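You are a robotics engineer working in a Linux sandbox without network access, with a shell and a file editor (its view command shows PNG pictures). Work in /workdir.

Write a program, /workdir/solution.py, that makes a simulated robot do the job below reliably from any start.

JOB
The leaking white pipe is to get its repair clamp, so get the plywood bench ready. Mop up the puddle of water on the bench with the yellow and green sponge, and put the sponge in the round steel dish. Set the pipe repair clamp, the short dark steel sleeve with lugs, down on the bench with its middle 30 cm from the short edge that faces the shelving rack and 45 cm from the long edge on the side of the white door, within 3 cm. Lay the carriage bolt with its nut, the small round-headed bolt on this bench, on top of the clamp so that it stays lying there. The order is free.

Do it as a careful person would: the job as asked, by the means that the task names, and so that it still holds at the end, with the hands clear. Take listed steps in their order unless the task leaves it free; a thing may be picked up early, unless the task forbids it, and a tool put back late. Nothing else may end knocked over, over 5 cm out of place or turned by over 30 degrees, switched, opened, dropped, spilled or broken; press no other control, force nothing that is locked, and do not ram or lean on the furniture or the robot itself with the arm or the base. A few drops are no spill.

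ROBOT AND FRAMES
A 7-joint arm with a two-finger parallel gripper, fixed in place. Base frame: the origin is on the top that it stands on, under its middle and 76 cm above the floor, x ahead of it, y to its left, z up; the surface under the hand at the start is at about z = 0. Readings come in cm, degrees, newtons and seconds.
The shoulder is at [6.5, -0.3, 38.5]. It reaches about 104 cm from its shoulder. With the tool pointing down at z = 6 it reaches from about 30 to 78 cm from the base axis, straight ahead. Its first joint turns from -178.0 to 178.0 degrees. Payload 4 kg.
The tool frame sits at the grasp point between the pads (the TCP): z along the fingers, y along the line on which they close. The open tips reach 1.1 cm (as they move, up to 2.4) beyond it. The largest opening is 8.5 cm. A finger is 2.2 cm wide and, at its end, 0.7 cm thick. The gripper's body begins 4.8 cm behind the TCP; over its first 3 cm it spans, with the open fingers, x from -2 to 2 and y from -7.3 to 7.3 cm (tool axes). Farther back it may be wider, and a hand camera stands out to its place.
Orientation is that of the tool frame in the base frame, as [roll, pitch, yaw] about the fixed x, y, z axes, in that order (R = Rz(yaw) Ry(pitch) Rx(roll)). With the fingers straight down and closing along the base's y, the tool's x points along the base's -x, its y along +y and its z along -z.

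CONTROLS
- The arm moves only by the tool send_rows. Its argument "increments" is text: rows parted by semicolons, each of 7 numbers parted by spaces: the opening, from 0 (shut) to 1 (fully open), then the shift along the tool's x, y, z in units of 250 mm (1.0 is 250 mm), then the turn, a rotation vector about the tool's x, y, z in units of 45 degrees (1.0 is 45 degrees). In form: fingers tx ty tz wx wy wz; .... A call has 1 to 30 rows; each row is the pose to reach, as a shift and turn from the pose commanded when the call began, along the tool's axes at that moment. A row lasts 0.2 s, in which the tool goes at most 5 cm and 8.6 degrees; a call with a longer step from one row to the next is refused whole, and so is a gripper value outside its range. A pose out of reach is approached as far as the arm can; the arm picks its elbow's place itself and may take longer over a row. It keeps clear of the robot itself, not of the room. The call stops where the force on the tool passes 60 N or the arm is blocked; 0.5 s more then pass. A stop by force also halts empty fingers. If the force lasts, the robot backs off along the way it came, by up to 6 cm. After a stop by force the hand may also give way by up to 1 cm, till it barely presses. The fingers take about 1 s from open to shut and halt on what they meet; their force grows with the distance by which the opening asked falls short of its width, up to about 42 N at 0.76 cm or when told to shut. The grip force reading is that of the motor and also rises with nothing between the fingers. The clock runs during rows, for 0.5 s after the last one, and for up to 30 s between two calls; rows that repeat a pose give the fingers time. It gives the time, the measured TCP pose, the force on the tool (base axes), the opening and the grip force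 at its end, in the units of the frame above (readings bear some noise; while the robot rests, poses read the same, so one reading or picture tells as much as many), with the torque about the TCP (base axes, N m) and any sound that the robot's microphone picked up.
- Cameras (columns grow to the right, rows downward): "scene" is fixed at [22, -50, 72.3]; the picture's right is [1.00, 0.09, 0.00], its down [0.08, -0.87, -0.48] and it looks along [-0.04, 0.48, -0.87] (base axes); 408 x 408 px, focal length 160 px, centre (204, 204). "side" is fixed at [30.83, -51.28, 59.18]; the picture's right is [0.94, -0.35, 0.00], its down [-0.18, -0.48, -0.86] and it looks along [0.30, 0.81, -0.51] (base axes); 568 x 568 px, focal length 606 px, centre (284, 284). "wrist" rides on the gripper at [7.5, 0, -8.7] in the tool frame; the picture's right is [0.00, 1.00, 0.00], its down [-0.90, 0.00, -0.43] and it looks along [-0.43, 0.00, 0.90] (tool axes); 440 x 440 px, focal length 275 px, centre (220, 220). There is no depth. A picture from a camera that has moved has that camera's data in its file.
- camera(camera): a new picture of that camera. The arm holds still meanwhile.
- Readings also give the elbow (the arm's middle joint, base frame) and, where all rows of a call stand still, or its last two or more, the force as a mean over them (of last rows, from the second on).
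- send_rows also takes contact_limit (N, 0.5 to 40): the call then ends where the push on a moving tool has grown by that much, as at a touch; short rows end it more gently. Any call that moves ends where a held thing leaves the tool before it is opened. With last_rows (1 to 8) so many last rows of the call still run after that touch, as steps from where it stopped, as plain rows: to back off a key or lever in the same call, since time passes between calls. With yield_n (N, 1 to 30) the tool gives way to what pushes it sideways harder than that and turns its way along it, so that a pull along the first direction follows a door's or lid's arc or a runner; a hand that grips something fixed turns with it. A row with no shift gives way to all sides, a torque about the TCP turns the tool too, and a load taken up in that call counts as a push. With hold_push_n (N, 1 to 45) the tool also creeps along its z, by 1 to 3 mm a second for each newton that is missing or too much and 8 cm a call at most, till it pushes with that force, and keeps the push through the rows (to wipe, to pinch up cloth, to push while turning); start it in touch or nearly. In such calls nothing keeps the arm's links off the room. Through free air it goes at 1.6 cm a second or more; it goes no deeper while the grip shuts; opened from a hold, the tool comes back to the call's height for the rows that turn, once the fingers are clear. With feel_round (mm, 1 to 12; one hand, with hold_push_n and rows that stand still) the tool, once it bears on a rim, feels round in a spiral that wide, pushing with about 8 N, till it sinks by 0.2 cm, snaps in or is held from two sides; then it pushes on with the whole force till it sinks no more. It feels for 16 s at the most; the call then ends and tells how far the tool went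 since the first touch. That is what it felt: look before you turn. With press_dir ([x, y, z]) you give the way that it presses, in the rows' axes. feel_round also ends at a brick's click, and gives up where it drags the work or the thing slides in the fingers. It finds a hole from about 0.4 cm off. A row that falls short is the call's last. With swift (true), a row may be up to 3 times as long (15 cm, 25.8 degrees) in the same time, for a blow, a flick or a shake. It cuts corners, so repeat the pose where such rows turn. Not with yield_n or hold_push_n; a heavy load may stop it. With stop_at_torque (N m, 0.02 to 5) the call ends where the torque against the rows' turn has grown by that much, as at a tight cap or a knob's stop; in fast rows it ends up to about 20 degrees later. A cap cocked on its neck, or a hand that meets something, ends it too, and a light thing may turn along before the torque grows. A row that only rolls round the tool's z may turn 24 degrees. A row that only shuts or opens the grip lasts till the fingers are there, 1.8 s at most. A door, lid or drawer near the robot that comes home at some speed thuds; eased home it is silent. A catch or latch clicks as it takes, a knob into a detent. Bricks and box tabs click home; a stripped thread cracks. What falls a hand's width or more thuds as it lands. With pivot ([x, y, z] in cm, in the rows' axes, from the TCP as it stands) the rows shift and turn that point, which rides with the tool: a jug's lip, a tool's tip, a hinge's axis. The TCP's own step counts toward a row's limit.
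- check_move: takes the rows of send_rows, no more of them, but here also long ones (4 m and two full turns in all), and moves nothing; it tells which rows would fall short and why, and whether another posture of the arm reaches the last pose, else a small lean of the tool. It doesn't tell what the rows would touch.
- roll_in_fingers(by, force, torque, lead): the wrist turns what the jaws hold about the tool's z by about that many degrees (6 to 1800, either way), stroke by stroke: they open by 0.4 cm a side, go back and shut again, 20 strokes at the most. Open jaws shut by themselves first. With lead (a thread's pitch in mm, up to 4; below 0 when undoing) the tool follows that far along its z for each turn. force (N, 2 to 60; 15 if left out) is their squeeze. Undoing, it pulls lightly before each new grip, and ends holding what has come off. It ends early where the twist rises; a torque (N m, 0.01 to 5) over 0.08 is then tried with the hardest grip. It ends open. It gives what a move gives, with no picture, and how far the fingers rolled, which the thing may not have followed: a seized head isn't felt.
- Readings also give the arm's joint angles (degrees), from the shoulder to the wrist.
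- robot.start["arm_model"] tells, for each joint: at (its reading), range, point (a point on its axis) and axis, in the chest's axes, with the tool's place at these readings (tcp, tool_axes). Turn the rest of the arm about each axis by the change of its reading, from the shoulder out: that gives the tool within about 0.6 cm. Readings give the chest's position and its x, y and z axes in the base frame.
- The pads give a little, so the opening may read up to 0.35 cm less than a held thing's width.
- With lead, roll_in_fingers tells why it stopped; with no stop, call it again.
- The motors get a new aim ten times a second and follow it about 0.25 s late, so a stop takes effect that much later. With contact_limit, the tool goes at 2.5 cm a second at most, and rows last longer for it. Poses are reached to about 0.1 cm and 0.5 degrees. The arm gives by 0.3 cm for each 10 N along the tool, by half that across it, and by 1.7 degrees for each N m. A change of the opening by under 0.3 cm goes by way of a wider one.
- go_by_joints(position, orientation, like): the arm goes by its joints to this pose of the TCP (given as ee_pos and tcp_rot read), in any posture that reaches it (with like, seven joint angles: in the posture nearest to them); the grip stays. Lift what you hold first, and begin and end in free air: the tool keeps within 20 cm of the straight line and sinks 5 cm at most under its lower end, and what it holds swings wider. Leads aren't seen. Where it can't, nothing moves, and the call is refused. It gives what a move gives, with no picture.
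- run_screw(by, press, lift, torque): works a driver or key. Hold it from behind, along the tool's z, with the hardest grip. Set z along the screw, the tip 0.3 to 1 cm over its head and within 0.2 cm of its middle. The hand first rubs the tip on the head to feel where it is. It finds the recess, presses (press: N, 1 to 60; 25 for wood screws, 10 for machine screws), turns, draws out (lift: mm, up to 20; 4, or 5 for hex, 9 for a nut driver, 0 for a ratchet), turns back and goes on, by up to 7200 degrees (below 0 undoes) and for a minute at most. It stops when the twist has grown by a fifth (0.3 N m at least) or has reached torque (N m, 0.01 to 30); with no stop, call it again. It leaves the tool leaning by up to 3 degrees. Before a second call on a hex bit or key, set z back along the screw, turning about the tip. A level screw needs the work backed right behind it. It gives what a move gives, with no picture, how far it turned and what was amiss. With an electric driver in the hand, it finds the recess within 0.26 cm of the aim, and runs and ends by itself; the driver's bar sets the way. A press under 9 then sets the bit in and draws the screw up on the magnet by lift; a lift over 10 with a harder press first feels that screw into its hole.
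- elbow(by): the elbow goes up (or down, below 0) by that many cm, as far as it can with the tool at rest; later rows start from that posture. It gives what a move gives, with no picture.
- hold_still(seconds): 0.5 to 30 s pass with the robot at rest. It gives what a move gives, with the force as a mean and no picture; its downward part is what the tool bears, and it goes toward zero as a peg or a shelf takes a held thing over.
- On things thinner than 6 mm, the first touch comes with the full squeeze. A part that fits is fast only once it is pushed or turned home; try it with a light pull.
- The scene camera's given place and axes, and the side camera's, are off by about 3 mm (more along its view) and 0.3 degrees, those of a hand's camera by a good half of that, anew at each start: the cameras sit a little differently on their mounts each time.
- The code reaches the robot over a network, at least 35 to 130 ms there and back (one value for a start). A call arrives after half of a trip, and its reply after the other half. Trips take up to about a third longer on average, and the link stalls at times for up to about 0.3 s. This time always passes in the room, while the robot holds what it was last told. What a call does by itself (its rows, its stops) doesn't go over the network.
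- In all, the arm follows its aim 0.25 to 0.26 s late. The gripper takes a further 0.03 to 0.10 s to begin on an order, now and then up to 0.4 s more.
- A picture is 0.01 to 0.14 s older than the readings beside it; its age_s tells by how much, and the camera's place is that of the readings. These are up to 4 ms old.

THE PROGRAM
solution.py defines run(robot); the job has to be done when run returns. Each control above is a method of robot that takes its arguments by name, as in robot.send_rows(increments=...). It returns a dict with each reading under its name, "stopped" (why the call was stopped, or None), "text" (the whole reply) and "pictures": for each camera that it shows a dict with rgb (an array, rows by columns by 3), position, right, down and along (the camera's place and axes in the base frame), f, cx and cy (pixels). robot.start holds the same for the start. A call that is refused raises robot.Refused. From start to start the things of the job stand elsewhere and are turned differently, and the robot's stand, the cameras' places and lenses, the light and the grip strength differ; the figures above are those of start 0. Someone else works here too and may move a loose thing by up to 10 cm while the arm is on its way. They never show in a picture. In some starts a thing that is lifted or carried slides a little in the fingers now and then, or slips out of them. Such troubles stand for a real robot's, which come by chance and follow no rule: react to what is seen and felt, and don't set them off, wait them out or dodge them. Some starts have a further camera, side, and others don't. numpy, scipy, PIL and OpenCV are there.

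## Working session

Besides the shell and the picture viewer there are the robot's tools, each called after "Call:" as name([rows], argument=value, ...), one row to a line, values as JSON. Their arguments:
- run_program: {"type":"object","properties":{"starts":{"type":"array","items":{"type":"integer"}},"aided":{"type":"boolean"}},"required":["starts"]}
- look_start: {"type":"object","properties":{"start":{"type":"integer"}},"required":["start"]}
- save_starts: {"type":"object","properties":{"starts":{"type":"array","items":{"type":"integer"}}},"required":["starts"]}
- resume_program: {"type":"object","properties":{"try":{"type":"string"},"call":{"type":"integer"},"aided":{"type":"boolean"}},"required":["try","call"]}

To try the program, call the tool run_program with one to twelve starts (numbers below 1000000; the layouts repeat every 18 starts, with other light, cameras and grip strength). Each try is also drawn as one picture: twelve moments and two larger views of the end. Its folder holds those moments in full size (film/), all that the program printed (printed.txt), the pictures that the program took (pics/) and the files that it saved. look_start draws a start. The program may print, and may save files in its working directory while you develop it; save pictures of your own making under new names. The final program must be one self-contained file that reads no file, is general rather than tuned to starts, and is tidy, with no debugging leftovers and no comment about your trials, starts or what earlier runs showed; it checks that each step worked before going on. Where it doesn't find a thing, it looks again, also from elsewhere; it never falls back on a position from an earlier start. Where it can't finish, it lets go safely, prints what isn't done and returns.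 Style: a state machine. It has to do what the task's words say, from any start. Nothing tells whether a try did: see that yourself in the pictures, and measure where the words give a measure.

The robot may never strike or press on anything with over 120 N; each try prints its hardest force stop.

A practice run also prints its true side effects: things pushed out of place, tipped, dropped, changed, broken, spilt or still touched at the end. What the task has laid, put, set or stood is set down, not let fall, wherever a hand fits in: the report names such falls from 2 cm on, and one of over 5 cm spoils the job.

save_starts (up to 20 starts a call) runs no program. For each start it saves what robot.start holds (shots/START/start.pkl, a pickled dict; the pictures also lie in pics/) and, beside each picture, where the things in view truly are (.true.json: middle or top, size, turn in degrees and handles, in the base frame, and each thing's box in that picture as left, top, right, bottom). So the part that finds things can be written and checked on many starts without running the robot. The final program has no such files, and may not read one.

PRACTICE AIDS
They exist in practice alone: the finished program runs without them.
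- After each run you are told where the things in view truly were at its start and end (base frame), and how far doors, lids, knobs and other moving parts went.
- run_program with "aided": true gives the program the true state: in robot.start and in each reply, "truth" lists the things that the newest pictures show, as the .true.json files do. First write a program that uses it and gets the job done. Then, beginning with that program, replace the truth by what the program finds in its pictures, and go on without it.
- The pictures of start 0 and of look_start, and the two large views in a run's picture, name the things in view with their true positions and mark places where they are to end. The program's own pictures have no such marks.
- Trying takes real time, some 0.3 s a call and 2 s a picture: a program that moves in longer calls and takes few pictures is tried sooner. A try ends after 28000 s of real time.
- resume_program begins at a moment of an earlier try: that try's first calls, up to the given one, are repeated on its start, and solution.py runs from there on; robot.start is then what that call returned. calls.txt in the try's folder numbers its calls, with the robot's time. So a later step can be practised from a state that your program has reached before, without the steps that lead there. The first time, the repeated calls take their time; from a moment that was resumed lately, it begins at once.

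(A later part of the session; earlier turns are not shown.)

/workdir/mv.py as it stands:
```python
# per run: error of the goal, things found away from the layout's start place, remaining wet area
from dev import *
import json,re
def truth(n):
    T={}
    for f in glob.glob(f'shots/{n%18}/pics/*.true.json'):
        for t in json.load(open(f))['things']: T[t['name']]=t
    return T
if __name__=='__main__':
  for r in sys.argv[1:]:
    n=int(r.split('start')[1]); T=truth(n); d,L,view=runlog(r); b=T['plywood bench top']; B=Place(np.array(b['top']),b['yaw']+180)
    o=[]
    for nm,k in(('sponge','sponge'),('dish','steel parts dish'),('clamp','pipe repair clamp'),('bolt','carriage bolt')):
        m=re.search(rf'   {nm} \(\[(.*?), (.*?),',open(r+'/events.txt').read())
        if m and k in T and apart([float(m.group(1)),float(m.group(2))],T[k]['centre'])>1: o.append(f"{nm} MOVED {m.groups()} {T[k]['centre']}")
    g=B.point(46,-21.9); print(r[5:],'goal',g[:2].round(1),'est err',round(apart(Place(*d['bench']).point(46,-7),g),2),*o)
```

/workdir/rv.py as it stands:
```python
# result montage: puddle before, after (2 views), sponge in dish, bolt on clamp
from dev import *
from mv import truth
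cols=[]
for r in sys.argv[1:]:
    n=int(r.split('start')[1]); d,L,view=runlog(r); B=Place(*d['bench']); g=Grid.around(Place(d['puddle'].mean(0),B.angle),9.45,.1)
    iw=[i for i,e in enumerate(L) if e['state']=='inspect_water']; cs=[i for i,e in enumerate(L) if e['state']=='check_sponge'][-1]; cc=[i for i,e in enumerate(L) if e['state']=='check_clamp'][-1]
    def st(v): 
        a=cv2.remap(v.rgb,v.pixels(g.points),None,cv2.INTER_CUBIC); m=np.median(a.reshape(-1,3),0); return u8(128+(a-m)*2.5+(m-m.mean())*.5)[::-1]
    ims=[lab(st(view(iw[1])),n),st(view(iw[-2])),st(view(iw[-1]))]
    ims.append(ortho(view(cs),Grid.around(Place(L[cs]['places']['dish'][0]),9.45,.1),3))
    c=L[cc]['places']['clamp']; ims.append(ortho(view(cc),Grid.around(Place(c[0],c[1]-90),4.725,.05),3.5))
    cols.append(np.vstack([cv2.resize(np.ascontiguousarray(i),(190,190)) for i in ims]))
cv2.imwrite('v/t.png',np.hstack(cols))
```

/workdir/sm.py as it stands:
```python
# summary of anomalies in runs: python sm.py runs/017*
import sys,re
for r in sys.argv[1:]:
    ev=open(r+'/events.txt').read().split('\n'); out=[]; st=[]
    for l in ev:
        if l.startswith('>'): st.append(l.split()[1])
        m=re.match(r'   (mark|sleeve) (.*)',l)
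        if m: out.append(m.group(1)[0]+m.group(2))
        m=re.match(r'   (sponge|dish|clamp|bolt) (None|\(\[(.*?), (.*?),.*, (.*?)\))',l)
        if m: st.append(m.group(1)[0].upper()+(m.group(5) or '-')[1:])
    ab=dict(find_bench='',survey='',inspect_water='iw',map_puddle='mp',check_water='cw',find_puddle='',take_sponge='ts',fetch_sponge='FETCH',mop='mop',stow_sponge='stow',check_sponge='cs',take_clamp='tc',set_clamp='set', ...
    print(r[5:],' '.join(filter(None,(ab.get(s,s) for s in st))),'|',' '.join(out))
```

```bash
cd /workdir && cat src/a_head.py src/b_arm.py src/c_view.py
```

```text
"""Gets the plywood bench ready for the pipe repair.

The robot mops up the puddle, puts the sponge in the dish, sets the clamp down at
its measured place and lays the carriage bolt on top of it. The job is a state
machine (class Job): each state looks, acts, checks and names the next state.

Lengths are in cm and angles in degrees, in the robot's base frame; the bench top
is the plane z = 0.
"""
from collections import Counter
from dataclasses import dataclass, replace
from itertools import product

import cv2
import numpy as np
from scipy import ndimage, sparse
from scipy.sparse.csgraph import dijkstra
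from scipy.spatial.transform import Rotation

UP = np.array([0.0, 0.0, 1.0])


class Trouble(Exception):
    """A step did not work out; the state machine decides how to go on."""


class OutOfReach(Trouble):
    """No pose of the arm serves."""


# ------------------------------------------------------------------ geometry

def wrap(angle):
    return (angle + 180.0) % 360.0 - 180.0


def unit(angle):
    """The level unit vector that points at this angle."""
    return np.array([np.cos(np.radians(angle)), np.sin(np.radians(angle)), 0.0])


def bearing(vector):
    return float(np.degrees(np.arctan2(vector[1], vector[0])))


def flat(point, z=0.0):
    return np.array([point[0], point[1], z], float)


def apart(a, b):
    """Level distance between two points."""
    return float(np.hypot(a[0] - b[0], a[1] - b[1]))


@dataclass(frozen=True)
class Place:
    """A point that a thing rests on, with a level direction; serves as a local frame."""
    at: np.ndarray
    angle: float = 0.0
    score: float = 0.0

    def point(self, ahead, left=0.0, z=0.0):
        return self.world((ahead, left, z))

    def world(self, points):
        return self.at + np.asarray(points, float) @ self.axes()

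    def local(self, points):
        return (np.asarray(points, float) - self.at) @ self.axes().T

    def axes(self):
        return np.array([unit(self.angle), unit(self.angle + 90), UP])

    def turned(self, angle):
        return replace(self, angle=wrap(self.angle + angle))


class Grid:
    """Square cells over a rectangle of a Place: columns run ahead, rows to the left."""

    def __init__(self, place, ahead, left, cell):
        self.place, self.cell = place, cell
        self.corner = np.array([ahead[0], left[0]], float)
        self.ahead, self.left = np.meshgrid(np.arange(ahead[0], ahead[1] + cell / 2, cell),
                                            np.arange(left[0], left[1] + cell / 2, cell))
        self.shape = self.ahead.shape
        self.points = place.world(np.dstack([self.ahead, self.left, np.zeros(self.shape)]))

    @classmethod
    def around(cls, place, half, cell):
        return cls(place, (-half, half), (-half, half), cell)

    def point(self, column, row):
        return self.place.point(*(self.corner + self.cell * np.array([column, row])))

    def cells(self, points):
        """Column and row (not rounded) of these points."""
        return (self.place.local(points)[..., :2] - self.corner) / self.cell

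    def index(self, points):
        column, row = np.moveaxis(np.round(self.cells(points)).astype(int), -1, 0)
        return np.clip(row, 0, self.shape[0] - 1), np.clip(column, 0, self.shape[1] - 1)

    def mask(self, points):
        mask = np.zeros(self.shape, bool)
        mask[self.index(points)] = True
        return mask

    def area(self, mask):
        return mask.sum() * self.cell ** 2

    def disc(self, radius):
        size = 2 * max(1, round(radius / self.cell)) + 1
        return cv2.getStructuringElement(cv2.MORPH_ELLIPSE, (size, size))

    def grow(self, layer, radius):
        grown = cv2.dilate(layer.astype(np.float32), self.disc(radius))
        return grown.astype(layer.dtype)

    def shrink(self, mask, radius):
        return ~self.grow(~mask, radius)

    def distance(self, point):
        return np.hypot(self.points[..., 0] - point[0], self.points[..., 1] - point[1])


# ----------------------------------------------------------------------- arm

SHOULDER = np.array([6.0, 0.0, 38.5])
HAND_LENGTH = 30.95                     # wrist centre to TCP
WRIST_RANGE = (25.5, 72.5)              # usable distance from shoulder to wrist centre
FULL_OPENING = 8.5
CAMERA_MOUNT = np.array([7.5, 0.0, -8.7])
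CAMERA_LEAN = 25.5                      # the hand camera looks back at the fingers by this much
FINGERS_DOWN = np.diag([1.0, -1.0, -1.0])


def azimuth(point):
    return bearing(point - SHOULDER)


def tool_axes(heading, pitch=0.0, roll=0.0):
    """Fingers down, camera toward the heading; pitch leans the fingertips that way."""
    return Rotation.from_euler("ZYX", [heading, -pitch, roll], degrees=True).as_matrix() @ FINGERS_DOWN


def tip_reach(opening):
    """How far the fingertips stand out beyond the TCP at this opening."""
    return np.sqrt(5.71 ** 2 - (opening / 2 - 0.54) ** 2) - 3.24


def tip_depth(axes, openings):
    """How far the lowest fingertip corner gets below the TCP over these openings."""
    slope = np.abs(axes[2])
    return max(1.1 * slope[0] + (w / 2 + 0.7) * slope[1] + tip_reach(w) * slope[2] for w in openings)


@dataclass(frozen=True)
class Pose:
    at: np.ndarray
    axes: np.ndarray

    @property
    def heading(self):
        return bearing(self.axes[:, 0])

    def shifted(self, shift):
        return Pose(self.at + shift, self.axes)

    def backed(self, distance):
        return self.shifted(-distance * self.axes[:, 2])

    def world(self, points):
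        return self.at + np.asarray(points, float) @ self.axes.T

    def turn_to(self, other):
        return Rotation.from_matrix(self.axes.T @ other.axes).as_rotvec(degrees=True)

    def stretch(self):
        return float(np.linalg.norm(self.at - HAND_LENGTH * self.axes[:, 2] - SHOULDER))

    def in_reach(self):
        return WRIST_RANGE[0] <= self.stretch() <= WRIST_RANGE[1]

    def leaned_into_reach(self):
        """This pose, leaned outward or inward as little as the arm needs."""
        sign = 1 if self.stretch() > WRIST_RANGE[1] else -1
        for lean in np.arange(0, 45, 0.25):
            turn = Rotation.from_rotvec(sign * lean * unit(azimuth(self.at) - 90), degrees=True)
            pose = Pose(self.at, turn.as_matrix() @ self.axes)
            if pose.in_reach():
                return pose
        return self


class Arm:
    """Moves the tool through poses in the base frame and keeps the last readings."""

    def __init__(self, robot):
        self.robot = robot
        self.note(robot.start)
        self.opening = min(self.width, FULL_OPENING)

    def note(self, reply):
        self.reply = reply
        axes = Rotation.from_euler("xyz", reply["tcp_rot"], degrees=True).as_matrix()
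        self.pose = Pose(np.array(reply["ee_pos"], float), axes)
        self.width = reply["grip_width"]
        return reply

    def picture(self, camera):
        return self.robot.camera(camera=camera)["pictures"][camera]

    def wait(self, seconds):
        self.note(self.robot.hold_still(seconds=seconds))

    def send(self, poses, **options):
        """Runs one row for each pose; tells why the arm stopped, or None."""
        for first in range(0, len(poses), 30):
            rows = [[self.opening / FULL_OPENING, *(self.pose.axes.T @ (pose.at - self.pose.at) / 25),
                     *(self.pose.turn_to(pose) / 45)] for pose in poses[first:first + 30]]
            text = "; ".join(" ".join(f"{value:.5f}" for value in row) for row in rows)
            stopped = self.note(self.robot.send_rows(increments=text, **options))["stopped"]
            if stopped:
                return stopped
        return None

    def rows_through(self, poses, step):
        """Even steps of at most `step` cm and 7.5 degrees along straight lines through the poses."""
        knots = [self.pose, *poses]
        spans = [max(np.linalg.norm(b.at - a.at) / step, np.linalg.norm(a.turn_to(b)) / 7.5, 1e-6)
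                 for a, b in zip(knots, knots[1:])]
        marks = np.concatenate([[0], np.cumsum(spans)])
        rows = []
        for mark in np.linspace(0, marks[-1], int(np.ceil(marks[-1])) + 1)[1:]:
            k = min(np.searchsorted(marks, mark) - 1, len(spans) - 1)
            a, b, share = knots[k], knots[k + 1], (mark - marks[k]) / spans[k]
            turn = Rotation.from_rotvec(share * a.turn_to(b), degrees=True).as_matrix()
            rows.append(Pose(a.at + share * (b.at - a.at), a.axes @ turn))
        return rows

    def move(self, *poses, step=4.0, **options):
        """A free move; raises Trouble if it is stopped or falls short."""
        stopped = self.send(self.rows_through(poses, step), **options)
        if stopped:
            raise Trouble(f"the arm was stopped: {stopped}")
        if np.linalg.norm(self.pose.at - poses[-1].at) > 2.0:
            raise Trouble("the arm fell short of its aim")

    def settle(self, pose):
        """Takes out what a longer move has left over."""
        if np.linalg.norm(self.pose.at - pose.at) > 0.1 or np.linalg.norm(self.pose.turn_to(pose)) > 0.7:
            self.move(pose)

    def feel(self, pose, force, step=0.3):
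        """Moves gently toward the pose; tells whether a touch ended the move."""
        return self.send(self.rows_through([pose], step), contact_limit=force) is not None

    def grip(self, opening):
        self.opening = float(np.clip(opening, 0.0, FULL_OPENING))
        self.send([self.pose] * 2)

    def rise_to(self, z):
        if self.pose.at[2] < z - 0.2:
            self.move(Pose(flat(self.pose.at, z), self.pose.axes).leaned_into_reach())

    def along(self, points, goal):
        """Poses at the points that turn the hand to the goal's axes, the way the wrist allows."""
        def attitude(pose):
            turn = Rotation.from_euler("z", -azimuth(pose.at), degrees=True).as_matrix()
            return Rotation.from_matrix(turn @ pose.axes @ FINGERS_DOWN).as_euler("ZYX", degrees=True)

        first, last = attitude(self.pose), attitude(goal)
        joints = self.reply["joint angles"]
        twist = joints[6] + joints[4] * np.cos(np.radians(joints[5]))
        first[0] = twist + wrap(first[0] - twist)
        poses = []
        for point, share in zip(points, np.linspace(0, 1, len(points) + 1)[1:]):
            swing, nod, roll = first + share * (last - first)
            poses.append(Pose(point, tool_axes(azimuth(point) + swing, -nod, roll)).leaned_into_reach())
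        return poses

    def travel(self, goal, floor):
        """Goes round the robot's own base to the goal, with the TCP above `floor` on the way."""
        self.rise_to(floor)
        ends = [np.array([azimuth(p), apart(p, SHOULDER), max(p[2], floor)]) for p in (self.pose.at, goal.at)]
        points = [flat(SHOULDER, z) + radius * unit(angle) for angle, radius, z in np.linspace(*ends, 41)[1:]]
        self.move(*self.along(points, goal), goal)


def camera_pose(target, height, swing=0.0, slant=0.0):
    """A hand pose that shows the target from `height` above the bench, clear of the fingers.

    The camera stands `slant` degrees off the vertical, on the side of its heading, which is
    `swing` degrees off the radial; both give way to what the arm can reach.
    """
    best = None
    for swung, extra in product((swing, swing / 2, 0.0), range(-50, 51, 5)):
        heading = azimuth(target) + swung
        axes = tool_axes(heading, CAMERA_LEAN - 13 - slant - extra)
        eye = flat(target, height) + height * np.tan(np.radians(slant + extra)) * unit(heading)
        pose = Pose(eye - axes @ CAMERA_MOUNT, axes)
        wrist = pose.at - HAND_LENGTH * axes[:, 2]
        cost = abs(extra) + 0.3 * abs(swung - swing)
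        if 30 < pose.stretch() < 71 and apart(wrist, SHOULDER) > 27 and abs(azimuth(wrist)) < 135:
            if best is None or cost < best[0]:
                best = cost, pose
    if best is None:
        raise OutOfReach("no pose of the arm shows that spot")
    return best[1]



# -------------------------------------------------------------------- vision

CLIPPED = 250                           # brighter channels may have been cut off
TONE = np.float32([0.5, -1.5, 1.0])     # mixes of the log colours that the wood's grain leaves alone
WETNESS = np.float32([-5.9, -3.2, 5.1])


def ramp(values, low, high):
    return np.clip((values - low) / (high - low), 0.0, 1.0).astype(np.float32)


def unclipped(logs, plywood):
    """Log colours in which overexposed plywood has its red and green back, told from its blue."""
    _, green, blue = np.moveaxis(logs, -1, 0)
    clipped = logs > np.log(CLIPPED + 4)
    sound = plywood & ~clipped.any(axis=-1)
    if not sound.any():
        return logs
    green_line = 0.83 * blue + np.median((green - 0.83 * blue)[plywood & ~clipped[..., 1]])
    red_line = 3 * green_line - 2 * blue + 2 * np.median((logs @ TONE)[sound])
    white = clipped[..., 2] | (blue > np.median(blue[plywood]) + 0.3)
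    restored = np.maximum(logs, np.dstack([red_line, green_line, blue]))
    return np.where(clipped & ~white[..., None], restored, logs)


class View:
    """One picture with its camera, and layers that rate each pixel from 0 to 1.

    All colours are taken relative to the plywood in the same picture, and mostly as a
    tone that neither shadows nor the wood's grain change.
    """

    def __init__(self, picture, hand=None, width=FULL_OPENING, load=None):
        self.rgb = np.asarray(picture["rgb"], np.float32)
        self.eye = np.array(picture["position"], float)
        self.axes = np.array([picture["right"], picture["down"], picture["along"]], float)
        self.focal = picture["f"]
        self.centre = np.array([picture["cx"], picture["cy"]]) - 0.5
        self.clear = self.clear_of_hand(hand, width, load)

        rgb = cv2.GaussianBlur(self.rgb, (0, 0), 0.7)
        yellowness = rgb @ np.float32([0.5, 0.5, -1.0])
        washed_out = ((rgb > CLIPPED) == [True, True, False]).all(axis=-1)
        plywood = self.clear & (washed_out | (yellowness >= 0.6 * np.percentile(yellowness[self.clear], 95)))
        logs = unclipped(np.log(rgb + 4), plywood)
        logs -= np.median(logs[plywood], axis=0)
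        tone = logs @ TONE
        tone -= np.median(tone[plywood])
        red = logs[..., 0]
        grey, vivid = ramp(tone, 0.05, 0.16), ramp(-tone, 0.1, 0.25)
        dark = grey * ramp(-red, 0.2, 0.45)
        water = cv2.GaussianBlur(logs @ WETNESS, (0, 0), 1.0)
        lit = cv2.erode(np.float32((water < 1.7) & (red > -0.5) & (np.abs(tone) < 0.13)), np.ones((5, 5)))
        wood = (1 - grey) * (1 - vivid) * ramp(red, -0.75, -0.45)
        glare = cv2.erode(rgb[..., 2], np.ones((9, 9))) > 230
        self.layers = {"shade": red, "grey": grey, "steel": grey * ~glare, "dark": dark, "vivid": vivid,
                       "pale": grey * ramp(red, -1.1, -0.8),
                       "green": vivid * ramp(logs[..., 1] - red, 0.2, 0.45),
                       "wood": wood, "top": np.maximum(wood, (rgb[..., :2] > CLIPPED).all(axis=-1)),
                       "lit": lit, "wet": lit * ramp(water, 0.35, 0.85)}

    def clear_of_hand(self, hand, width, load):
        """The pixels that the gripper and its load (corners in the tool frame) leave free."""
        clear = np.ones(self.rgb.shape[:2], np.uint8)
        if hand is not None:
            tips = [[1.1, side * width / 2, tip_reach(width)] for side in (-1, 1)]
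            (left, row), (right, _) = self.pixels(hand.world(tips)).astype(int)
            clear[row - 12:] = 0
            clear[:int(0.88 * len(clear)), left + 12:max(right - 12, 0)] = 1
        if load is not None:
            hull = cv2.convexHull(self.pixels(hand.world(load)).astype(np.int32))
            cv2.polylines(cv2.fillConvexPoly(clear, hull, 0), [hull], True, 0, 24)
        return clear > 0

    def pixels(self, points):
        seen = (points - self.eye) @ self.axes.T
        depth = np.maximum(seen[..., 2:], 1e-3)
        return np.clip(self.centre + self.focal * seen[..., :2] / depth, -1e4, 1e4).astype(np.float32)

    def sample(self, layer, points, hidden=0.0):
        """What a layer holds where these points (a table of them) show."""
        layer = np.where(self.clear, self.layers[layer] if isinstance(layer, str) else layer, hidden)
        return cv2.remap(layer.astype(np.float32), self.pixels(points), None, cv2.INTER_LINEAR,
                         borderMode=cv2.BORDER_CONSTANT, borderValue=hidden)

    def sees(self, points):
        return self.sample(self.clear, points) > 0.99
```

```bash
cd /workdir && sed -i "s/e\['state'\]=='inspect_water'/e['state'] in ('inspect_water','map_puddle','check_water')/" rv.py && python rv.py runs/024* ; python mv.py runs/024*; python d22.py 1 runs/024*; python sm.py runs/024* | cut -c1-250 | head -70
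```

```text
024_start124 goal [69.9 31.9] est err 0.9
024_start126 goal [73.5 28.3] est err 0.63
024_start127 goal [66.4 35.4] est err 0.31
024_start128 goal [77.  31.9] est err 0.85
024_start131 goal [77.  31.9] est err 0.47
024_start142 goal [69.9 31.9] est err 0.42
024_start153 goal [69.9 24.8] est err 0.28
024_start166 goal [77.  31.9] est err 0.52
024_start172 goal [73.5 35.4] est err 0.47
024_start180 goal [73.5 28.3] est err 0.39
024_start186 goal [73.5 35.4] est err 0.36
024_start195 goal [48.7 31.8] est err 0.4
024_start124 mp look_at_puddle ts S.0 FETCH ts S.99 mop stow D.57 cs D.88 S.97 cw look_at_puddle tc C.83 set cc C.79 tb B.79 lay cc C.79 B rev cs D.75 S.95 cc C.78 B | sTrue m0.385 m0.363
024_start126 mp look_at_puddle ts S.97 mop stow D.6 cs D.92 S.95 cw look_at_puddle tc C.82 set cc C.81 tb B.8 lay cc C.82 B rev cs D.83 S.96 cc C.8 B | sTrue m0.356 m0.359
024_start127 mp look_at_puddle ts S.99 mop stow D.59 cs D.97 S.97 cw look_at_puddle tc C.97 set cc C.87 tb B.88 lay cc C.88 B rev cs D.84 S.97 cc C.86 B | sTrue m0.297 m0.298
024_start128 mp look_at_puddle ts S.72 FETCH ts S.71 mop stow D.58 cs D.83 S.89 cw look_at_puddle tc C.77 set cc C.78 tb B.73 lay cc C.77 B rev cs D.75 S.9 cc C.78 B | sTrue m0.350 m0.295
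024_start131 mp look_at_puddle ts S.92 mop stow D.59 cs D.92 S.96 cw look_at_puddle tc C.85 set cc C.83 tb B.76 lay cc C.83 B rev cs D.82 S.97 cc C.81 B | sTrue m0.334 m0.332
024_start142 mp look_at_puddle ts S.99 FETCH ts S.99 mop stow D.54 cs D.95 S.96 cw look_at_puddle tc C.98 set cc C.86 tb B.85 lay cc C.83 B rev cs D.85 S.97 cc C.84 B | sTrue m0.376 m0.313
024_start153 mp look_at_puddle ts S.0 FETCH ts S.99 mop stow D.59 cs D.91 S.98 cw look_at_puddle tc C.86 set cc C.82 tb B.85 lay cc C.8 B rev cs D.82 S.97 cc C.81 B | sTrue m0.354 m0.365
024_start166 mp look_at_puddle ts S.0 FETCH ts S.98 mop stow D.56 cs D.91 S.84 cw look_at_puddle tc C.89 set cc C.83 tb B.71 lay cc C.85 B rev cs D.83 S.96 cc C.87 B | sTrue m0.235 m0.237
024_start172 mp look_at_puddle ts S.99 FETCH ts S.99 mop stow D.59 cs D.91 S.97 cw look_at_puddle tc C.88 set cc C.86 tb B.78 lay cc C.86 B rev cs D.8 S.97 cc C.86 B | sTrue m0.289 m0.293
024_start180 mp look_at_puddle ts S.99 mop stow D.59 cs D.99 S.98 cw look_at_puddle tc C.98 set cc C.85 tb B.93 lay cc C.85 B rev cs D.84 S.98 cc C.85 B | sTrue m0.280 m0.347
024_start186 mp look_at_puddle ts S.92 FETCH ts S.94 mop stow D.58 cs D.85 S.93 cw look_at_puddle tc C.84 set cc C.86 tb B.85 lay cc C.8 B rev cs D.81 S.9 cc C.81 B | sTrue m0.291 m0.274
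024_start195 mp look_at_puddle ts S.99 mop stow D.6 cs D.93 S.97 cw look_at_puddle tc C.88 set cc C.89 tb B.84 lay cc C.86 B rev cs D.81 S.97 cc C.87 B | sTrue m0.374 m0.320Traceback (most recent call last):
  File "/workdir/rv.py", line 10, in <module>
    ims=[lab(st(view(iw[1])),n),st(view(iw[-2])),st(view(iw[-1]))]
                     ~~^^^
IndexError: list index out of range
Traceback (most recent call last):
  File "/workdir/d22.py", line 15, in <module>
    wet,lit=water_map([view(i) for i in ii],g); wet&=g.shrink(lit,.4)&g.grow(core,3.); o.append('%.1f'%g.area(g.grow(g.shrink(wet,.4),.4)))
                                                     ~~~~~~~~^^^^^^^^
  File "<string>", line 121, in shrink
  File "<string>", line 117, in grow
AttributeError: 'int' object has no attribute 'astype'
```

```bash
cd /workdir && cat src/d_pattern.py src/e_bench.py
```

```text
def patch(step, *boxes):
    """Points that fill boxes given as (ahead from, to, left from, to)."""
    def spread(low, high):
        count = max(1, round((high - low) / step))
        return low + (np.arange(count) + 0.5) * (high - low) / count
    return np.array([(a, b) for box in boxes for a in spread(*box[:2]) for b in spread(*box[2:])])


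def flanks(step, *box):
    """A box and its mirror image on the right."""
    return patch(step, box, (box[0], box[1], -box[3], -box[2]))


def ring(*radii):
    return np.array([radius * unit(15 * (k + i / len(radii)))[:2]
                     for i, radius in enumerate(radii) for k in range(24)])


def laid_out(points, spots, angles):
    """A table of the local points (columns) at each of the spots and angles (rows)."""
    cos, sin = np.cos(np.radians(angles))[:, None], np.sin(np.radians(angles))[:, None]
    a, b = points.T
    return spots[:, None] + np.stack([cos * a - sin * b, sin * a + cos * b, 0 * cos * a], axis=-1)


def climb(rate, place, step, turn):
    """The best rated place near this one, found in ever finer steps."""
    offsets = np.array(list(product((0, -1, 1, -2, 2), repeat=3)), float)
    for scale in (1, 0.6, 0.35, 0.2, 0.1):
        spots = place.world(offsets * [1, 1, 0] * scale * step)
        angles = place.angle + offsets[:, 2] * scale * turn
        scores = rate(spots, angles)
        best = np.argmax(scores)
        place = Place(spots[best], wrap(angles[best]), scores[best])
    return place


@dataclass(frozen=True)
class Pattern:
    """What a thing looks like from above: zones that a layer must fill (1) or leave empty (0).

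    A zone lists the heights between which the thing's outline runs there, so that it
    follows the outline in slanted views too. The first zone lies on the thing itself.
    """
    zones: tuple                        # (layer, 1 or 0, heights, points)
    step: float                         # spacing of the places tried
    angles: np.ndarray                  # the directions tried
    good: float                         # the least score that counts as found

    def rate(self, view, spots, angles, every=1):
        """Scores from 0 to 1 for rows of spots (x, y, 0) and their angles."""
        scores = np.ones(len(spots))
        for layer, wanted, heights, points in self.zones:
            points = laid_out(points[::every], spots, angles)
            seen = np.array([view.sample(layer, points + z * UP, hidden=0.5) for z in heights])
            misfit = 1 - seen.mean(axis=0) if wanted else seen.min(axis=0)
            scores *= 1 - 0.9 * misfit.mean(axis=1)
        return scores

    def refine(self, view, place):
        turn = self.angles[1] / 3 if len(self.angles) > 1 else 0.0
        return climb(lambda spots, angles: self.rate(view, spots, angles), place, self.step / 2, turn)

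    def find(self, view, area, leniency=1.0):
        """The best match in an area (a Place with its ranges ahead and left), or None."""
        grid = Grid(*area, self.step)
        layer, _, heights, points = self.zones[0]
        marked = view.sample(layer, grid.points + heights[-1] * UP) > 0.3
        spots = grid.points[grid.grow(marked, np.hypot(*points.T).min())][:30000]
        if len(spots) == 0:
            return None
        scores = np.array([self.rate(view, spots, np.full(len(spots), angle), 3) for angle in self.angles])
        places = []
        for _ in range(4):
            turn, spot = np.unravel_index(np.argmax(scores), scores.shape)
            places.append(self.refine(view, Place(spots[spot], self.angles[turn])))
            same = np.linalg.norm(spots - spots[spot], axis=1) < 5 * self.step
            scores[np.ix_(np.abs(wrap(self.angles - self.angles[turn])) < 35, same)] = 0
        best = max(places, key=lambda place: place.score)
        return best if best.score >= leniency * self.good else None


def sponge_pattern(layer, heights):
    return Pattern(((layer, 1, heights, patch(0.45, (-4.5, 4.5, -3, 3))),
                    (layer, 0, heights, flanks(0.45, -4.5, 4.5, 3, 4)),
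                    (layer, 0, heights, patch(0.45, (4.5, 5.5, -3, 3), (-5.5, -4.5, -3, 3)))),
                   1.0, np.arange(0, 180, 15), 0.6)


# Ahead is along the sponge, the bolt and the pipe, and from the clamp's lugs to its sleeve.
SPONGE_TOP = sponge_pattern("green", (2.6, 3.2))
SPONGE_BODY = sponge_pattern("vivid", (0.2, 3.2))
DISH_RIM = Pattern((("grey", 1, (4.2,), ring(5.8, 6.2, 6.6, 6.9, 7.2)),
                    ("grey", 0, (4.2,), ring(7.5, 7.8, 8.1, 8.5, 8.9))),
                   1.0, np.zeros(1), 0.6)
CLAMP_TOP = Pattern((("dark", 1, (1.75,), patch(0.45, (-0.7, 2.45, -3.8, 3.8))),
                     ("grey", 1, (0.5, 2.85), flanks(0.25, -2.9, -1.0, 0.5, 1.3)),
                     ("grey", 0, (0.3, 2.85), flanks(0.35, -2.9, -1.5, 1.3, 3.0)),
                     ("grey", 0, (0.3, 2.85), patch(0.25, (-3.9, -2.9, -1.3, 1.3))),
                     ("dark", 0, (0.5, 3.0), flanks(0.35, -0.7, 2.45, 3.8, 4.8)),
                     ("dark", 0, (1.2, 2.3), np.vstack([patch(0.35, (2.45, 3.15, -3.8, 3.8)),
                                                        flanks(0.35, -1.4, -0.7, 1.8, 3.8)]))),
                    0.7, np.arange(0, 360, 15), 0.45)
BOLT_TOP = Pattern((("steel", 1, (1.3,), patch(0.25, (-2.0, 2.0, -0.4, 0.4))),
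                    ("grey", 0, (1.3,), patch(0.3, (-2.0, 2.0, 0.5, 1.4))),
                    ("grey", 0, (1.3,), patch(0.3, (-2.0, 2.0, -1.4, -0.5))),
                    ("grey", 0, (1.3,), patch(0.25, (2.0, 3.2, -0.4, 0.4))),
                    ("grey", 0, (1.3,), patch(0.25, (-3.2, -2.0, -0.4, 0.4))),
                    ("grey", 0, (1.3,), flanks(0.4, -2.4, 2.4, 1.4, 2.6))),
                   0.4, np.arange(0, 180, 15), 0.58)
PIPE_RADIUS = 1.35
PIPE_TOP = Pattern((("pale", 1, (1.6,), patch(0.65, (-10, 10, -1.3, 1.3))),
                    ("pale", 0, (1.6,), patch(0.35, (-10, 10, 1.35, 2.05))),
                    ("pale", 0, (1.6,), patch(0.35, (-10, 10, -2.05, -1.35)))),
                   1.0, np.arange(0, 180, 6), 0.55)


def sleeve_shows(view, clamp):
    """Whether the sleeve is still at this place, as far as the hand leaves it in sight."""
    grid = Grid(clamp, (0.0, 4.2), (-5.4, 5.4), 0.2)
    points = grid.points + 1.8 * UP
    beyond = np.maximum(np.abs(grid.ahead - 0.9) - 1.6, np.abs(grid.left) - 3.8)
    grey, seen = view.sample("grey", points), view.sees(points)
    misfits = 1 - grey[seen & (beyond < -0.5)], grey[seen & (beyond > 0.5)]
    return sum(misfit.sum() / max(len(misfit), 1) for misfit in misfits) < 0.3


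def mark_on_sleeve(view, clamp):
    """How much brighter than the dark sleeve the brightest strip across its middle is."""
    grid = Grid(clamp, (0.6, 1.8), (-3.2, 3.2), 0.1)
    shade = view.sample("shade", grid.points + 3.8 * UP)
    aside = np.abs(grid.left[:, 0])
    brighter = np.clip(shade - np.percentile(shade[aside > 1.2], 70, axis=0), 0, None).mean(axis=1)
    return ndimage.uniform_filter1d(brighter, 9)[aside < 1.5].max()


# --------------------------------------------------------------------- bench

HALF_LENGTH, HALF_WIDTH = 76.0, 38.0    # the bench's frame: ahead to the rack, left to the door


def whole(bench):
    return bench, (1 - HALF_LENGTH, HALF_LENGTH - 1), (1 - HALF_WIDTH, HALF_WIDTH - 1)


def around(point, half, z=0.0):
    return Place(flat(point, z)), (-half, half), (-half, half)


def fit_bench(view):
    """The bench's frame from an overview; the hose lies at the corner away from rack and door."""
    fits = []
    for angle in range(0, 180, 2):
        grid = Grid.around(Place(np.zeros(3), angle), 150, 2.0)
        plywood = view.sample("wood", grid.points, hidden=0.2) - 0.2
        filled = cv2.blur(plywood, (int(HALF_LENGTH) + 1, int(HALF_WIDTH) + 1), borderType=cv2.BORDER_CONSTANT)
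        _, score, _, cell = cv2.minMaxLoc(filled)
        fits.append(Place(grid.point(*cell), angle, score))
    bench = max(fits, key=lambda fit: fit.score)
    if bench.score < 0.25:
        return None
    bench = fit_edges(bench, [view])
    grid = Grid(*whole(bench), 0.5)
    vivid = view.sample("vivid", grid.points) > 0.4
    hose = vivid & ~grid.grow(grid.shrink(vivid, 2.5), 5.0)
    return bench if (grid.ahead + grid.left)[hose].sum() <= 0 else bench.turned(180)


def fit_edges(bench, views):
    """Sets the bench's outline on the plywood's edges in these views."""
    def rim(inset):
        length, width = np.arange(3 - HALF_LENGTH, HALF_LENGTH - 2, 3), np.arange(3 - HALF_WIDTH, HALF_WIDTH - 2, 3)
        return np.array([point for depth in (0.3, 0.9, 1.5, 2.1) for side in (-1, 1) for point in
                         [*((a, side * (HALF_WIDTH - inset * depth)) for a in length),
                          *((side * (HALF_LENGTH - inset * depth), b) for b in width)]])

    def rate(spots, angles):
        inner, outer = laid_out(rim(1), spots, angles), laid_out(rim(-1), spots, angles)
        return sum(np.maximum(view.sample("top", inner, 0.0) - view.sample("top", outer, 1.0), 0).mean(axis=1)
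                   for view in views)

    return climb(rate, bench, 1.2, 0.8)


class HeightMap:
    """How high things may stand on the bench: all space through which no bare plywood was seen."""
    LEVELS = np.arange(0.5, 8.0)

    def __init__(self, bench):
        self.grid = Grid(*whole(bench), 0.5)
        self.unseen = np.ones((len(self.LEVELS), *self.grid.shape), bool)
        self.doubts = np.full(self.unseen.shape, 2)

    def add(self, view):
        """Plywood behind a cell clears it; it fills again if three later views show something there."""
        grid, foreign = self.grid, np.maximum(view.layers["steel"], view.layers["vivid"])
        for unseen, doubts, z in zip(self.unseen, self.doubts, self.LEVELS):
            points = grid.points + z * UP
            seen = grid.shrink(view.sees(points), 1.0)
            unseen &= ~seen
            behind = grid.place.local(view.eye + (points - view.eye) * view.eye[2] / (view.eye[2] - z))
            seen &= (np.abs(behind[..., :2]) < [HALF_LENGTH - 2.5, HALF_WIDTH - 2.5]).all(axis=-1)
            filled = grid.grow(view.sample(foreign, points) > 0.5, 0.5)
            doubts[seen] = np.where(filled, doubts + 1, 0)[seen]

    def heights(self):
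        return ((self.unseen | (self.doubts >= 3)) * (self.LEVELS[:, None, None] + 0.5)).max(axis=0)


def water_map(views, grid):
    """Which cells are wet, and which cells any view shows in full light."""
    lit = sum(view.sample("lit", grid.points) for view in views)
    wet = sum(view.sample("wet", grid.points) for view in views) > 0.5 * np.maximum(lit, 0.5)
    return wet, lit > 0.5
```

```bash
cd /workdir && cat src/f_plan.py
```

```text
# ------------------------------------------------------------------ planning

CARRY_HEIGHT = 2.8                      # loads are carried low, round other things
MARGIN = 1.2                            # and this far above those that they must cross
SKIM_HEIGHT = 0.3                       # a load in a weak grip hardly leaves the bench


@dataclass(frozen=True, eq=False)
class Thing:
    name: str
    patterns: tuple
    footprint: np.ndarray               # points (ahead, left) in its own frame
    height: float
    opening: float = 0.0                # of the fingers, before and after the grip
    widths: tuple = ()                  # range of the opening while it is held
    spots: tuple = (0.0,)               # shifts of the grip along it, tried while it feels too thick

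    def find(self, view, area, leniency=1.0):
        return next(filter(None, (pattern.find(view, area, leniency) for pattern in self.patterns)), None)

    def points(self, z=0.0):
        return np.column_stack([self.footprint, np.full(len(self.footprint), z)])


def rectangle(behind, ahead, side):
    return np.array(list(product(np.linspace(behind, ahead, 2 + int(2 * (ahead - behind))),
                                 np.linspace(-side, side, 2 + int(4 * side)))))


SPONGE = Thing("sponge", (SPONGE_TOP, SPONGE_BODY), rectangle(-4.5, 4.5, 3.0), 3.2, 8.5, (3.8, 6.5))
DISH = Thing("dish", (DISH_RIM,), ring(*np.arange(0.5, 7.6, 0.25)), 4.2)
CLAMP = Thing("clamp", (CLAMP_TOP,), np.vstack([rectangle(-0.7, 2.4, 3.8), rectangle(-3.0, -0.7, 1.3)]),
              3.5, 5.5, (2.0, 3.2))
BOLT = Thing("bolt", (BOLT_TOP,), rectangle(-2.2, 2.2, 1.0), 2.0, 3.2, (0.55, 1.35),
             spots=(-0.3, 0.5, 0.1, -0.7, 0.9))     # the bare shank is off its middle, toward the head

DISH_FLOOR = 1.4
BOLT_AXIS = 0.9 * UP                    # the middle of the bolt as it lies on the bench
BOLT_SEAT = (-0.2, 0.0, 4.25)           # and on the clamp: one end in the lug's slot, one on the sleeve
BOLT_TILT = 11.0                        # by which it rises toward the sleeve there


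@dataclass(frozen=True)
class Hold:
    """A grip: the tool's pose in the frame of the thing as it rests on the bench."""
    thing: Thing
    grip: Pose
    squeeze: float = 0.0                # the opening asked for
    square: bool = True                 # whether the pads lie flat on the thing

    def pose(self, place, lift=0.0):
        return Pose(place.world(self.grip.at) + lift * UP, place.axes().T @ self.grip.axes)

    def place(self, pose):
        """The place on the bench under the thing while the tool is in this pose."""
        angle = bearing(pose.axes[:, 1]) - bearing(self.grip.axes[:, 1])
        return Place(flat(Place(pose.at, angle).world(-self.grip.at)), wrap(angle))

    def load(self, z=0.0):
        """The thing's footprint at its height z, in the tool frame."""
        return (self.thing.points(z) - self.grip.at) @ self.grip.axes

    def shifted(self, shift):
        return replace(self, grip=self.grip.shifted(shift))

    def on_clamp(self, clamp):
        """The tool's pose with the bolt of this hold on its seat."""
        turn = clamp.axes().T @ Rotation.from_euler("y", -BOLT_TILT, degrees=True).as_matrix()
        return Pose(clamp.world(BOLT_SEAT) + turn @ (self.grip.at - BOLT_AXIS), turn @ self.grip.axes)


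def hand_points(opening):
    """Low points of fingertips, knuckles, body and camera, in the tool frame."""
    half, tip = opening / 2, tip_reach(opening)
    return np.array([*product((-1.1, 0, 1.1), (-half - 0.7, -half, half, half + 0.7), (tip,)),
                     *product((-1.1, 1.1), (-half - 1.5, half + 1.5), (-1.0,)),
                     *product((-2, 0, 2), np.linspace(-7.3, 7.3, 11), (-4.8,)),
                     *product((6, 7.5, 9), (-2, 0, 2), (-7.5,))])


def grip_at(point, axes, openings, depth=0.3):
    """The tool with the line of its fingers through the point, and its tips `depth` above the bench."""
    z = tip_depth(axes, openings) + depth
    return Pose(np.asarray(point, float) + (z - point[2]) / axes[2, 2] * axes[:, 2], axes)


class Terrain:
    """Heights on the bench: what the map shows, with the known things at their true heights."""

    def __init__(self, space, places, pipe, without=None):
        self.grid = grid = space.grid
        heights = space.heights()
        known = np.zeros(grid.shape)
        if pipe is not None:
            aside = np.abs(pipe.local(grid.points)[..., 1])
            known[(aside < 1.7) & (heights > 0)] = 3.4
            heights[aside < 4.0] = 0
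        for thing, place in places.items():
            covered = grid.mask(place.world(thing.points()))
            heights[grid.grow(covered, 2.5)] = 0
            if thing is not without:
                known = np.maximum(known, thing.height * grid.shrink(grid.grow(covered, 1.0), 1.0))
        self.heights = np.maximum(heights, known)
        self.radius = grid.distance(SHOULDER)

    def room(self, height):
        """Each cell's distance from what a load at this height would touch."""
        return ndimage.distance_transform_edt(self.heights <= max(height - 0.7, 0)) * self.grid.cell

    def overlap(self, pose, points, heights=None):
        """By how much these points of the tool frame lie deeper than things are high."""
        points = pose.world(points)
        below = (self.heights if heights is None else heights)[self.grid.index(points)]
        return float(np.max(np.where(below > 0, below - points[:, 2], 0.0).clip(0)))

    def route(self, start, goal, radius, height):
        """Points about 2 cm apart on the roomiest short way from the start to the goal."""
        grid, room = self.grid, self.room(height)
        cost = (1 + 0.15 * np.clip(radius + 3 - room, 0, None) ** 2 + 10 * (room < radius)
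                + 0.3 * np.clip(np.abs(self.radius - 50) - 22, 0, None))
        nodes = np.arange(cost.size).reshape(grid.shape)
        links = [(nodes[:, :-1], nodes[:, 1:], 1), (nodes[:-1], nodes[1:], 1),
                 (nodes[:-1, :-1], nodes[1:, 1:], 1.41), (nodes[:-1, 1:], nodes[1:, :-1], 1.41)]
        a, b, length = (np.concatenate([np.broadcast_to(link[k], link[0].shape).ravel() for link in links])
                        for k in range(3))
        graph = sparse.csr_matrix((length * (cost.flat[a] + cost.flat[b]), (a, b)), (cost.size, cost.size))
        _, toward = dijkstra(graph, False, nodes[grid.index(goal)], return_predecessors=True)
        way = [nodes[grid.index(start)]]
        while toward[way[-1]] >= 0:
            way.append(toward[way[-1]])
        points = ndimage.uniform_filter1d(grid.points.reshape(-1, 3)[way], 9, axis=0, mode="nearest")
        return [*points[3:-2:3], flat(goal)]

    def raised(self, poses, hold, height):
        """The poses at the heights that keep hand and load clear, rising early and sinking late."""
        heights = self.grid.grow(self.heights + MARGIN * (self.heights > 0), 1.0)
        load, hand = hold.load(), hand_points(hold.thing.opening / 2)
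        levels = []
        for pose in poses:
            pose = pose.shifted((height - pose.world(load)[:, 2].min()) * UP)
            levels.append(pose.at[2] + self.overlap(pose, np.vstack([load, hand]), heights))
        levels = ndimage.maximum_filter1d(levels, 3, mode="nearest")
        return [Pose(flat(pose.at, z), pose.axes).leaned_into_reach() for pose, z in zip(poses, levels)]

    def free_spot(self, near, avoid):
        """A roomy spot in easy reach, near one point and away from some others."""
        cost = (self.grid.distance(near) + 20 * np.clip(10 - self.room(0), 0, None)
                + 20 * np.clip(np.abs(self.radius - 50) - 15, 0, None))
        for point in avoid:
            cost += 20 * np.clip(15 - self.grid.distance(point), 0, None)
        return self.grid.points[np.unravel_index(np.argmin(cost), cost.shape)]


def cheapest(options):
    """The choice that costs least among (cost, choice) pairs."""
    options = list(options)
    if not options:
        raise OutOfReach("that is out of the arm's reach")
    return min(options, key=lambda option: option[0])[1]


def twist(pose):
    """How far the wrist is turned from its middle in this pose."""
    return abs(wrap(pose.heading - azimuth(pose.at)))


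def sponge_holds(sponge, terrain):
    """Across its width: upright and lightly, so that it can soak; else leaning, to draw it nearer."""
    hand = hand_points(SPONGE.opening)
    for end, skew, slide in product((0, 180), (0, -12, 12, -24, 24), (0, -1.5, 1.5)):
        place = sponge.turned(end)
        pose = Pose(place.point(slide, 0, 2.9), tool_axes(place.angle + skew))
        square = pose.in_reach() and skew == slide == 0
        for _ in range(0 if square else 3):
            pose = grip_at(place.point(slide, 0, 2.2), pose.leaned_into_reach().axes, (4.2, SPONGE.opening),
                           place.at[2] + 0.15)
        hold = Hold(SPONGE, Pose(place.local(pose.at), place.axes() @ pose.axes), 4.7 if square else 4.2, square)
        roll, lean = np.degrees([np.arcsin(abs(pose.axes[2, 1])), np.arccos(min(1.0, -pose.axes[2, 2]))])
        yield (roll + 0.2 * lean + 0.25 * abs(skew) + 1.5 * abs(slide) + 0.02 * twist(pose)
               + 4 * terrain.overlap(pose, hand)), (hold, place)


def clamp_stands(hold, goal, terrain):
    """The ways in which the held clamp can be turned at the goal."""
    points = np.vstack([hand_points(CLAMP.opening), hold.load()])
    for swing in range(-120, 121, 20):
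        place = Place(goal, azimuth(goal) + swing)
        if hold.pose(place).in_reach():
            yield 0.1 * abs(swing) + 10 * terrain.overlap(hold.pose(place), points), place


def clamp_holds(clamp, goal, terrain):
    """By the lugs, which leaves the sprung sleeve alone; leaning as the arm needs here and at the goal."""
    for pitch, roll in product(range(-36, 37, 2), (0, -8, 8)):
        hold = Hold(CLAMP, grip_at((-2.25, 0, 1.0), tool_axes(0, pitch, roll), (2.6, CLAMP.opening), 0.35))
        if hold.pose(clamp).in_reach():
            for cost, _ in clamp_stands(hold, goal, terrain):
                yield cost + abs(pitch) + 4 * abs(roll), (hold, clamp)


def bolt_holds(bolt, clamp, terrain):
    """By the shank, leaning so that the arm reaches both the bolt and its seat."""
    hand = hand_points(BOLT.opening)
    for end, pitch, roll in product((0, 180), range(-35, 36, 2), (0, -8, 8, -16, 16)):
        hold = Hold(BOLT, grip_at(BOLT_AXIS, tool_axes(0, pitch, roll), (0.9, BOLT.opening)))
        pose = hold.pose(bolt.turned(end))
        if pose.in_reach() and hold.on_clamp(clamp).in_reach():
            yield (abs(pitch - 3) + 3 * abs(roll) + 0.3 * twist(pose)
                   + 4 * terrain.overlap(pose, hand)), (hold, bolt.turned(end))


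def mop_strokes(water, pipe):
    """Places of the sponge, in rows, that cover these wet points up to the pipe's side."""
    middle = water.mean(axis=0)
    angle, limit = azimuth(middle), np.inf
    if pipe is not None and np.abs(pipe.local(water)[:, 1]).min() < 8:
        aside = pipe.local(middle)[1]
        angle, limit = pipe.angle - 90 * np.sign(aside), abs(aside) - PIPE_RADIUS
    frame = Place(middle, angle)
    (rear, right, _), (front, left, _) = frame.local(water).min(axis=0), frame.local(water).max(axis=0)
    last = (limit if front > limit - 3 else front + 1.5) - 4.5
    first = min(rear - 1.5 + 4.5, last)
    sides = [min(right + 1.0, 0), max(left - 1.0, 0)]
    rows = np.linspace(first, last, 1 + int(np.ceil((last - first) / 5)))
    return [Place(frame.point(ahead, side), angle)
            for k, ahead in enumerate(rows) for side in sides[::(-1) ** k]]
```

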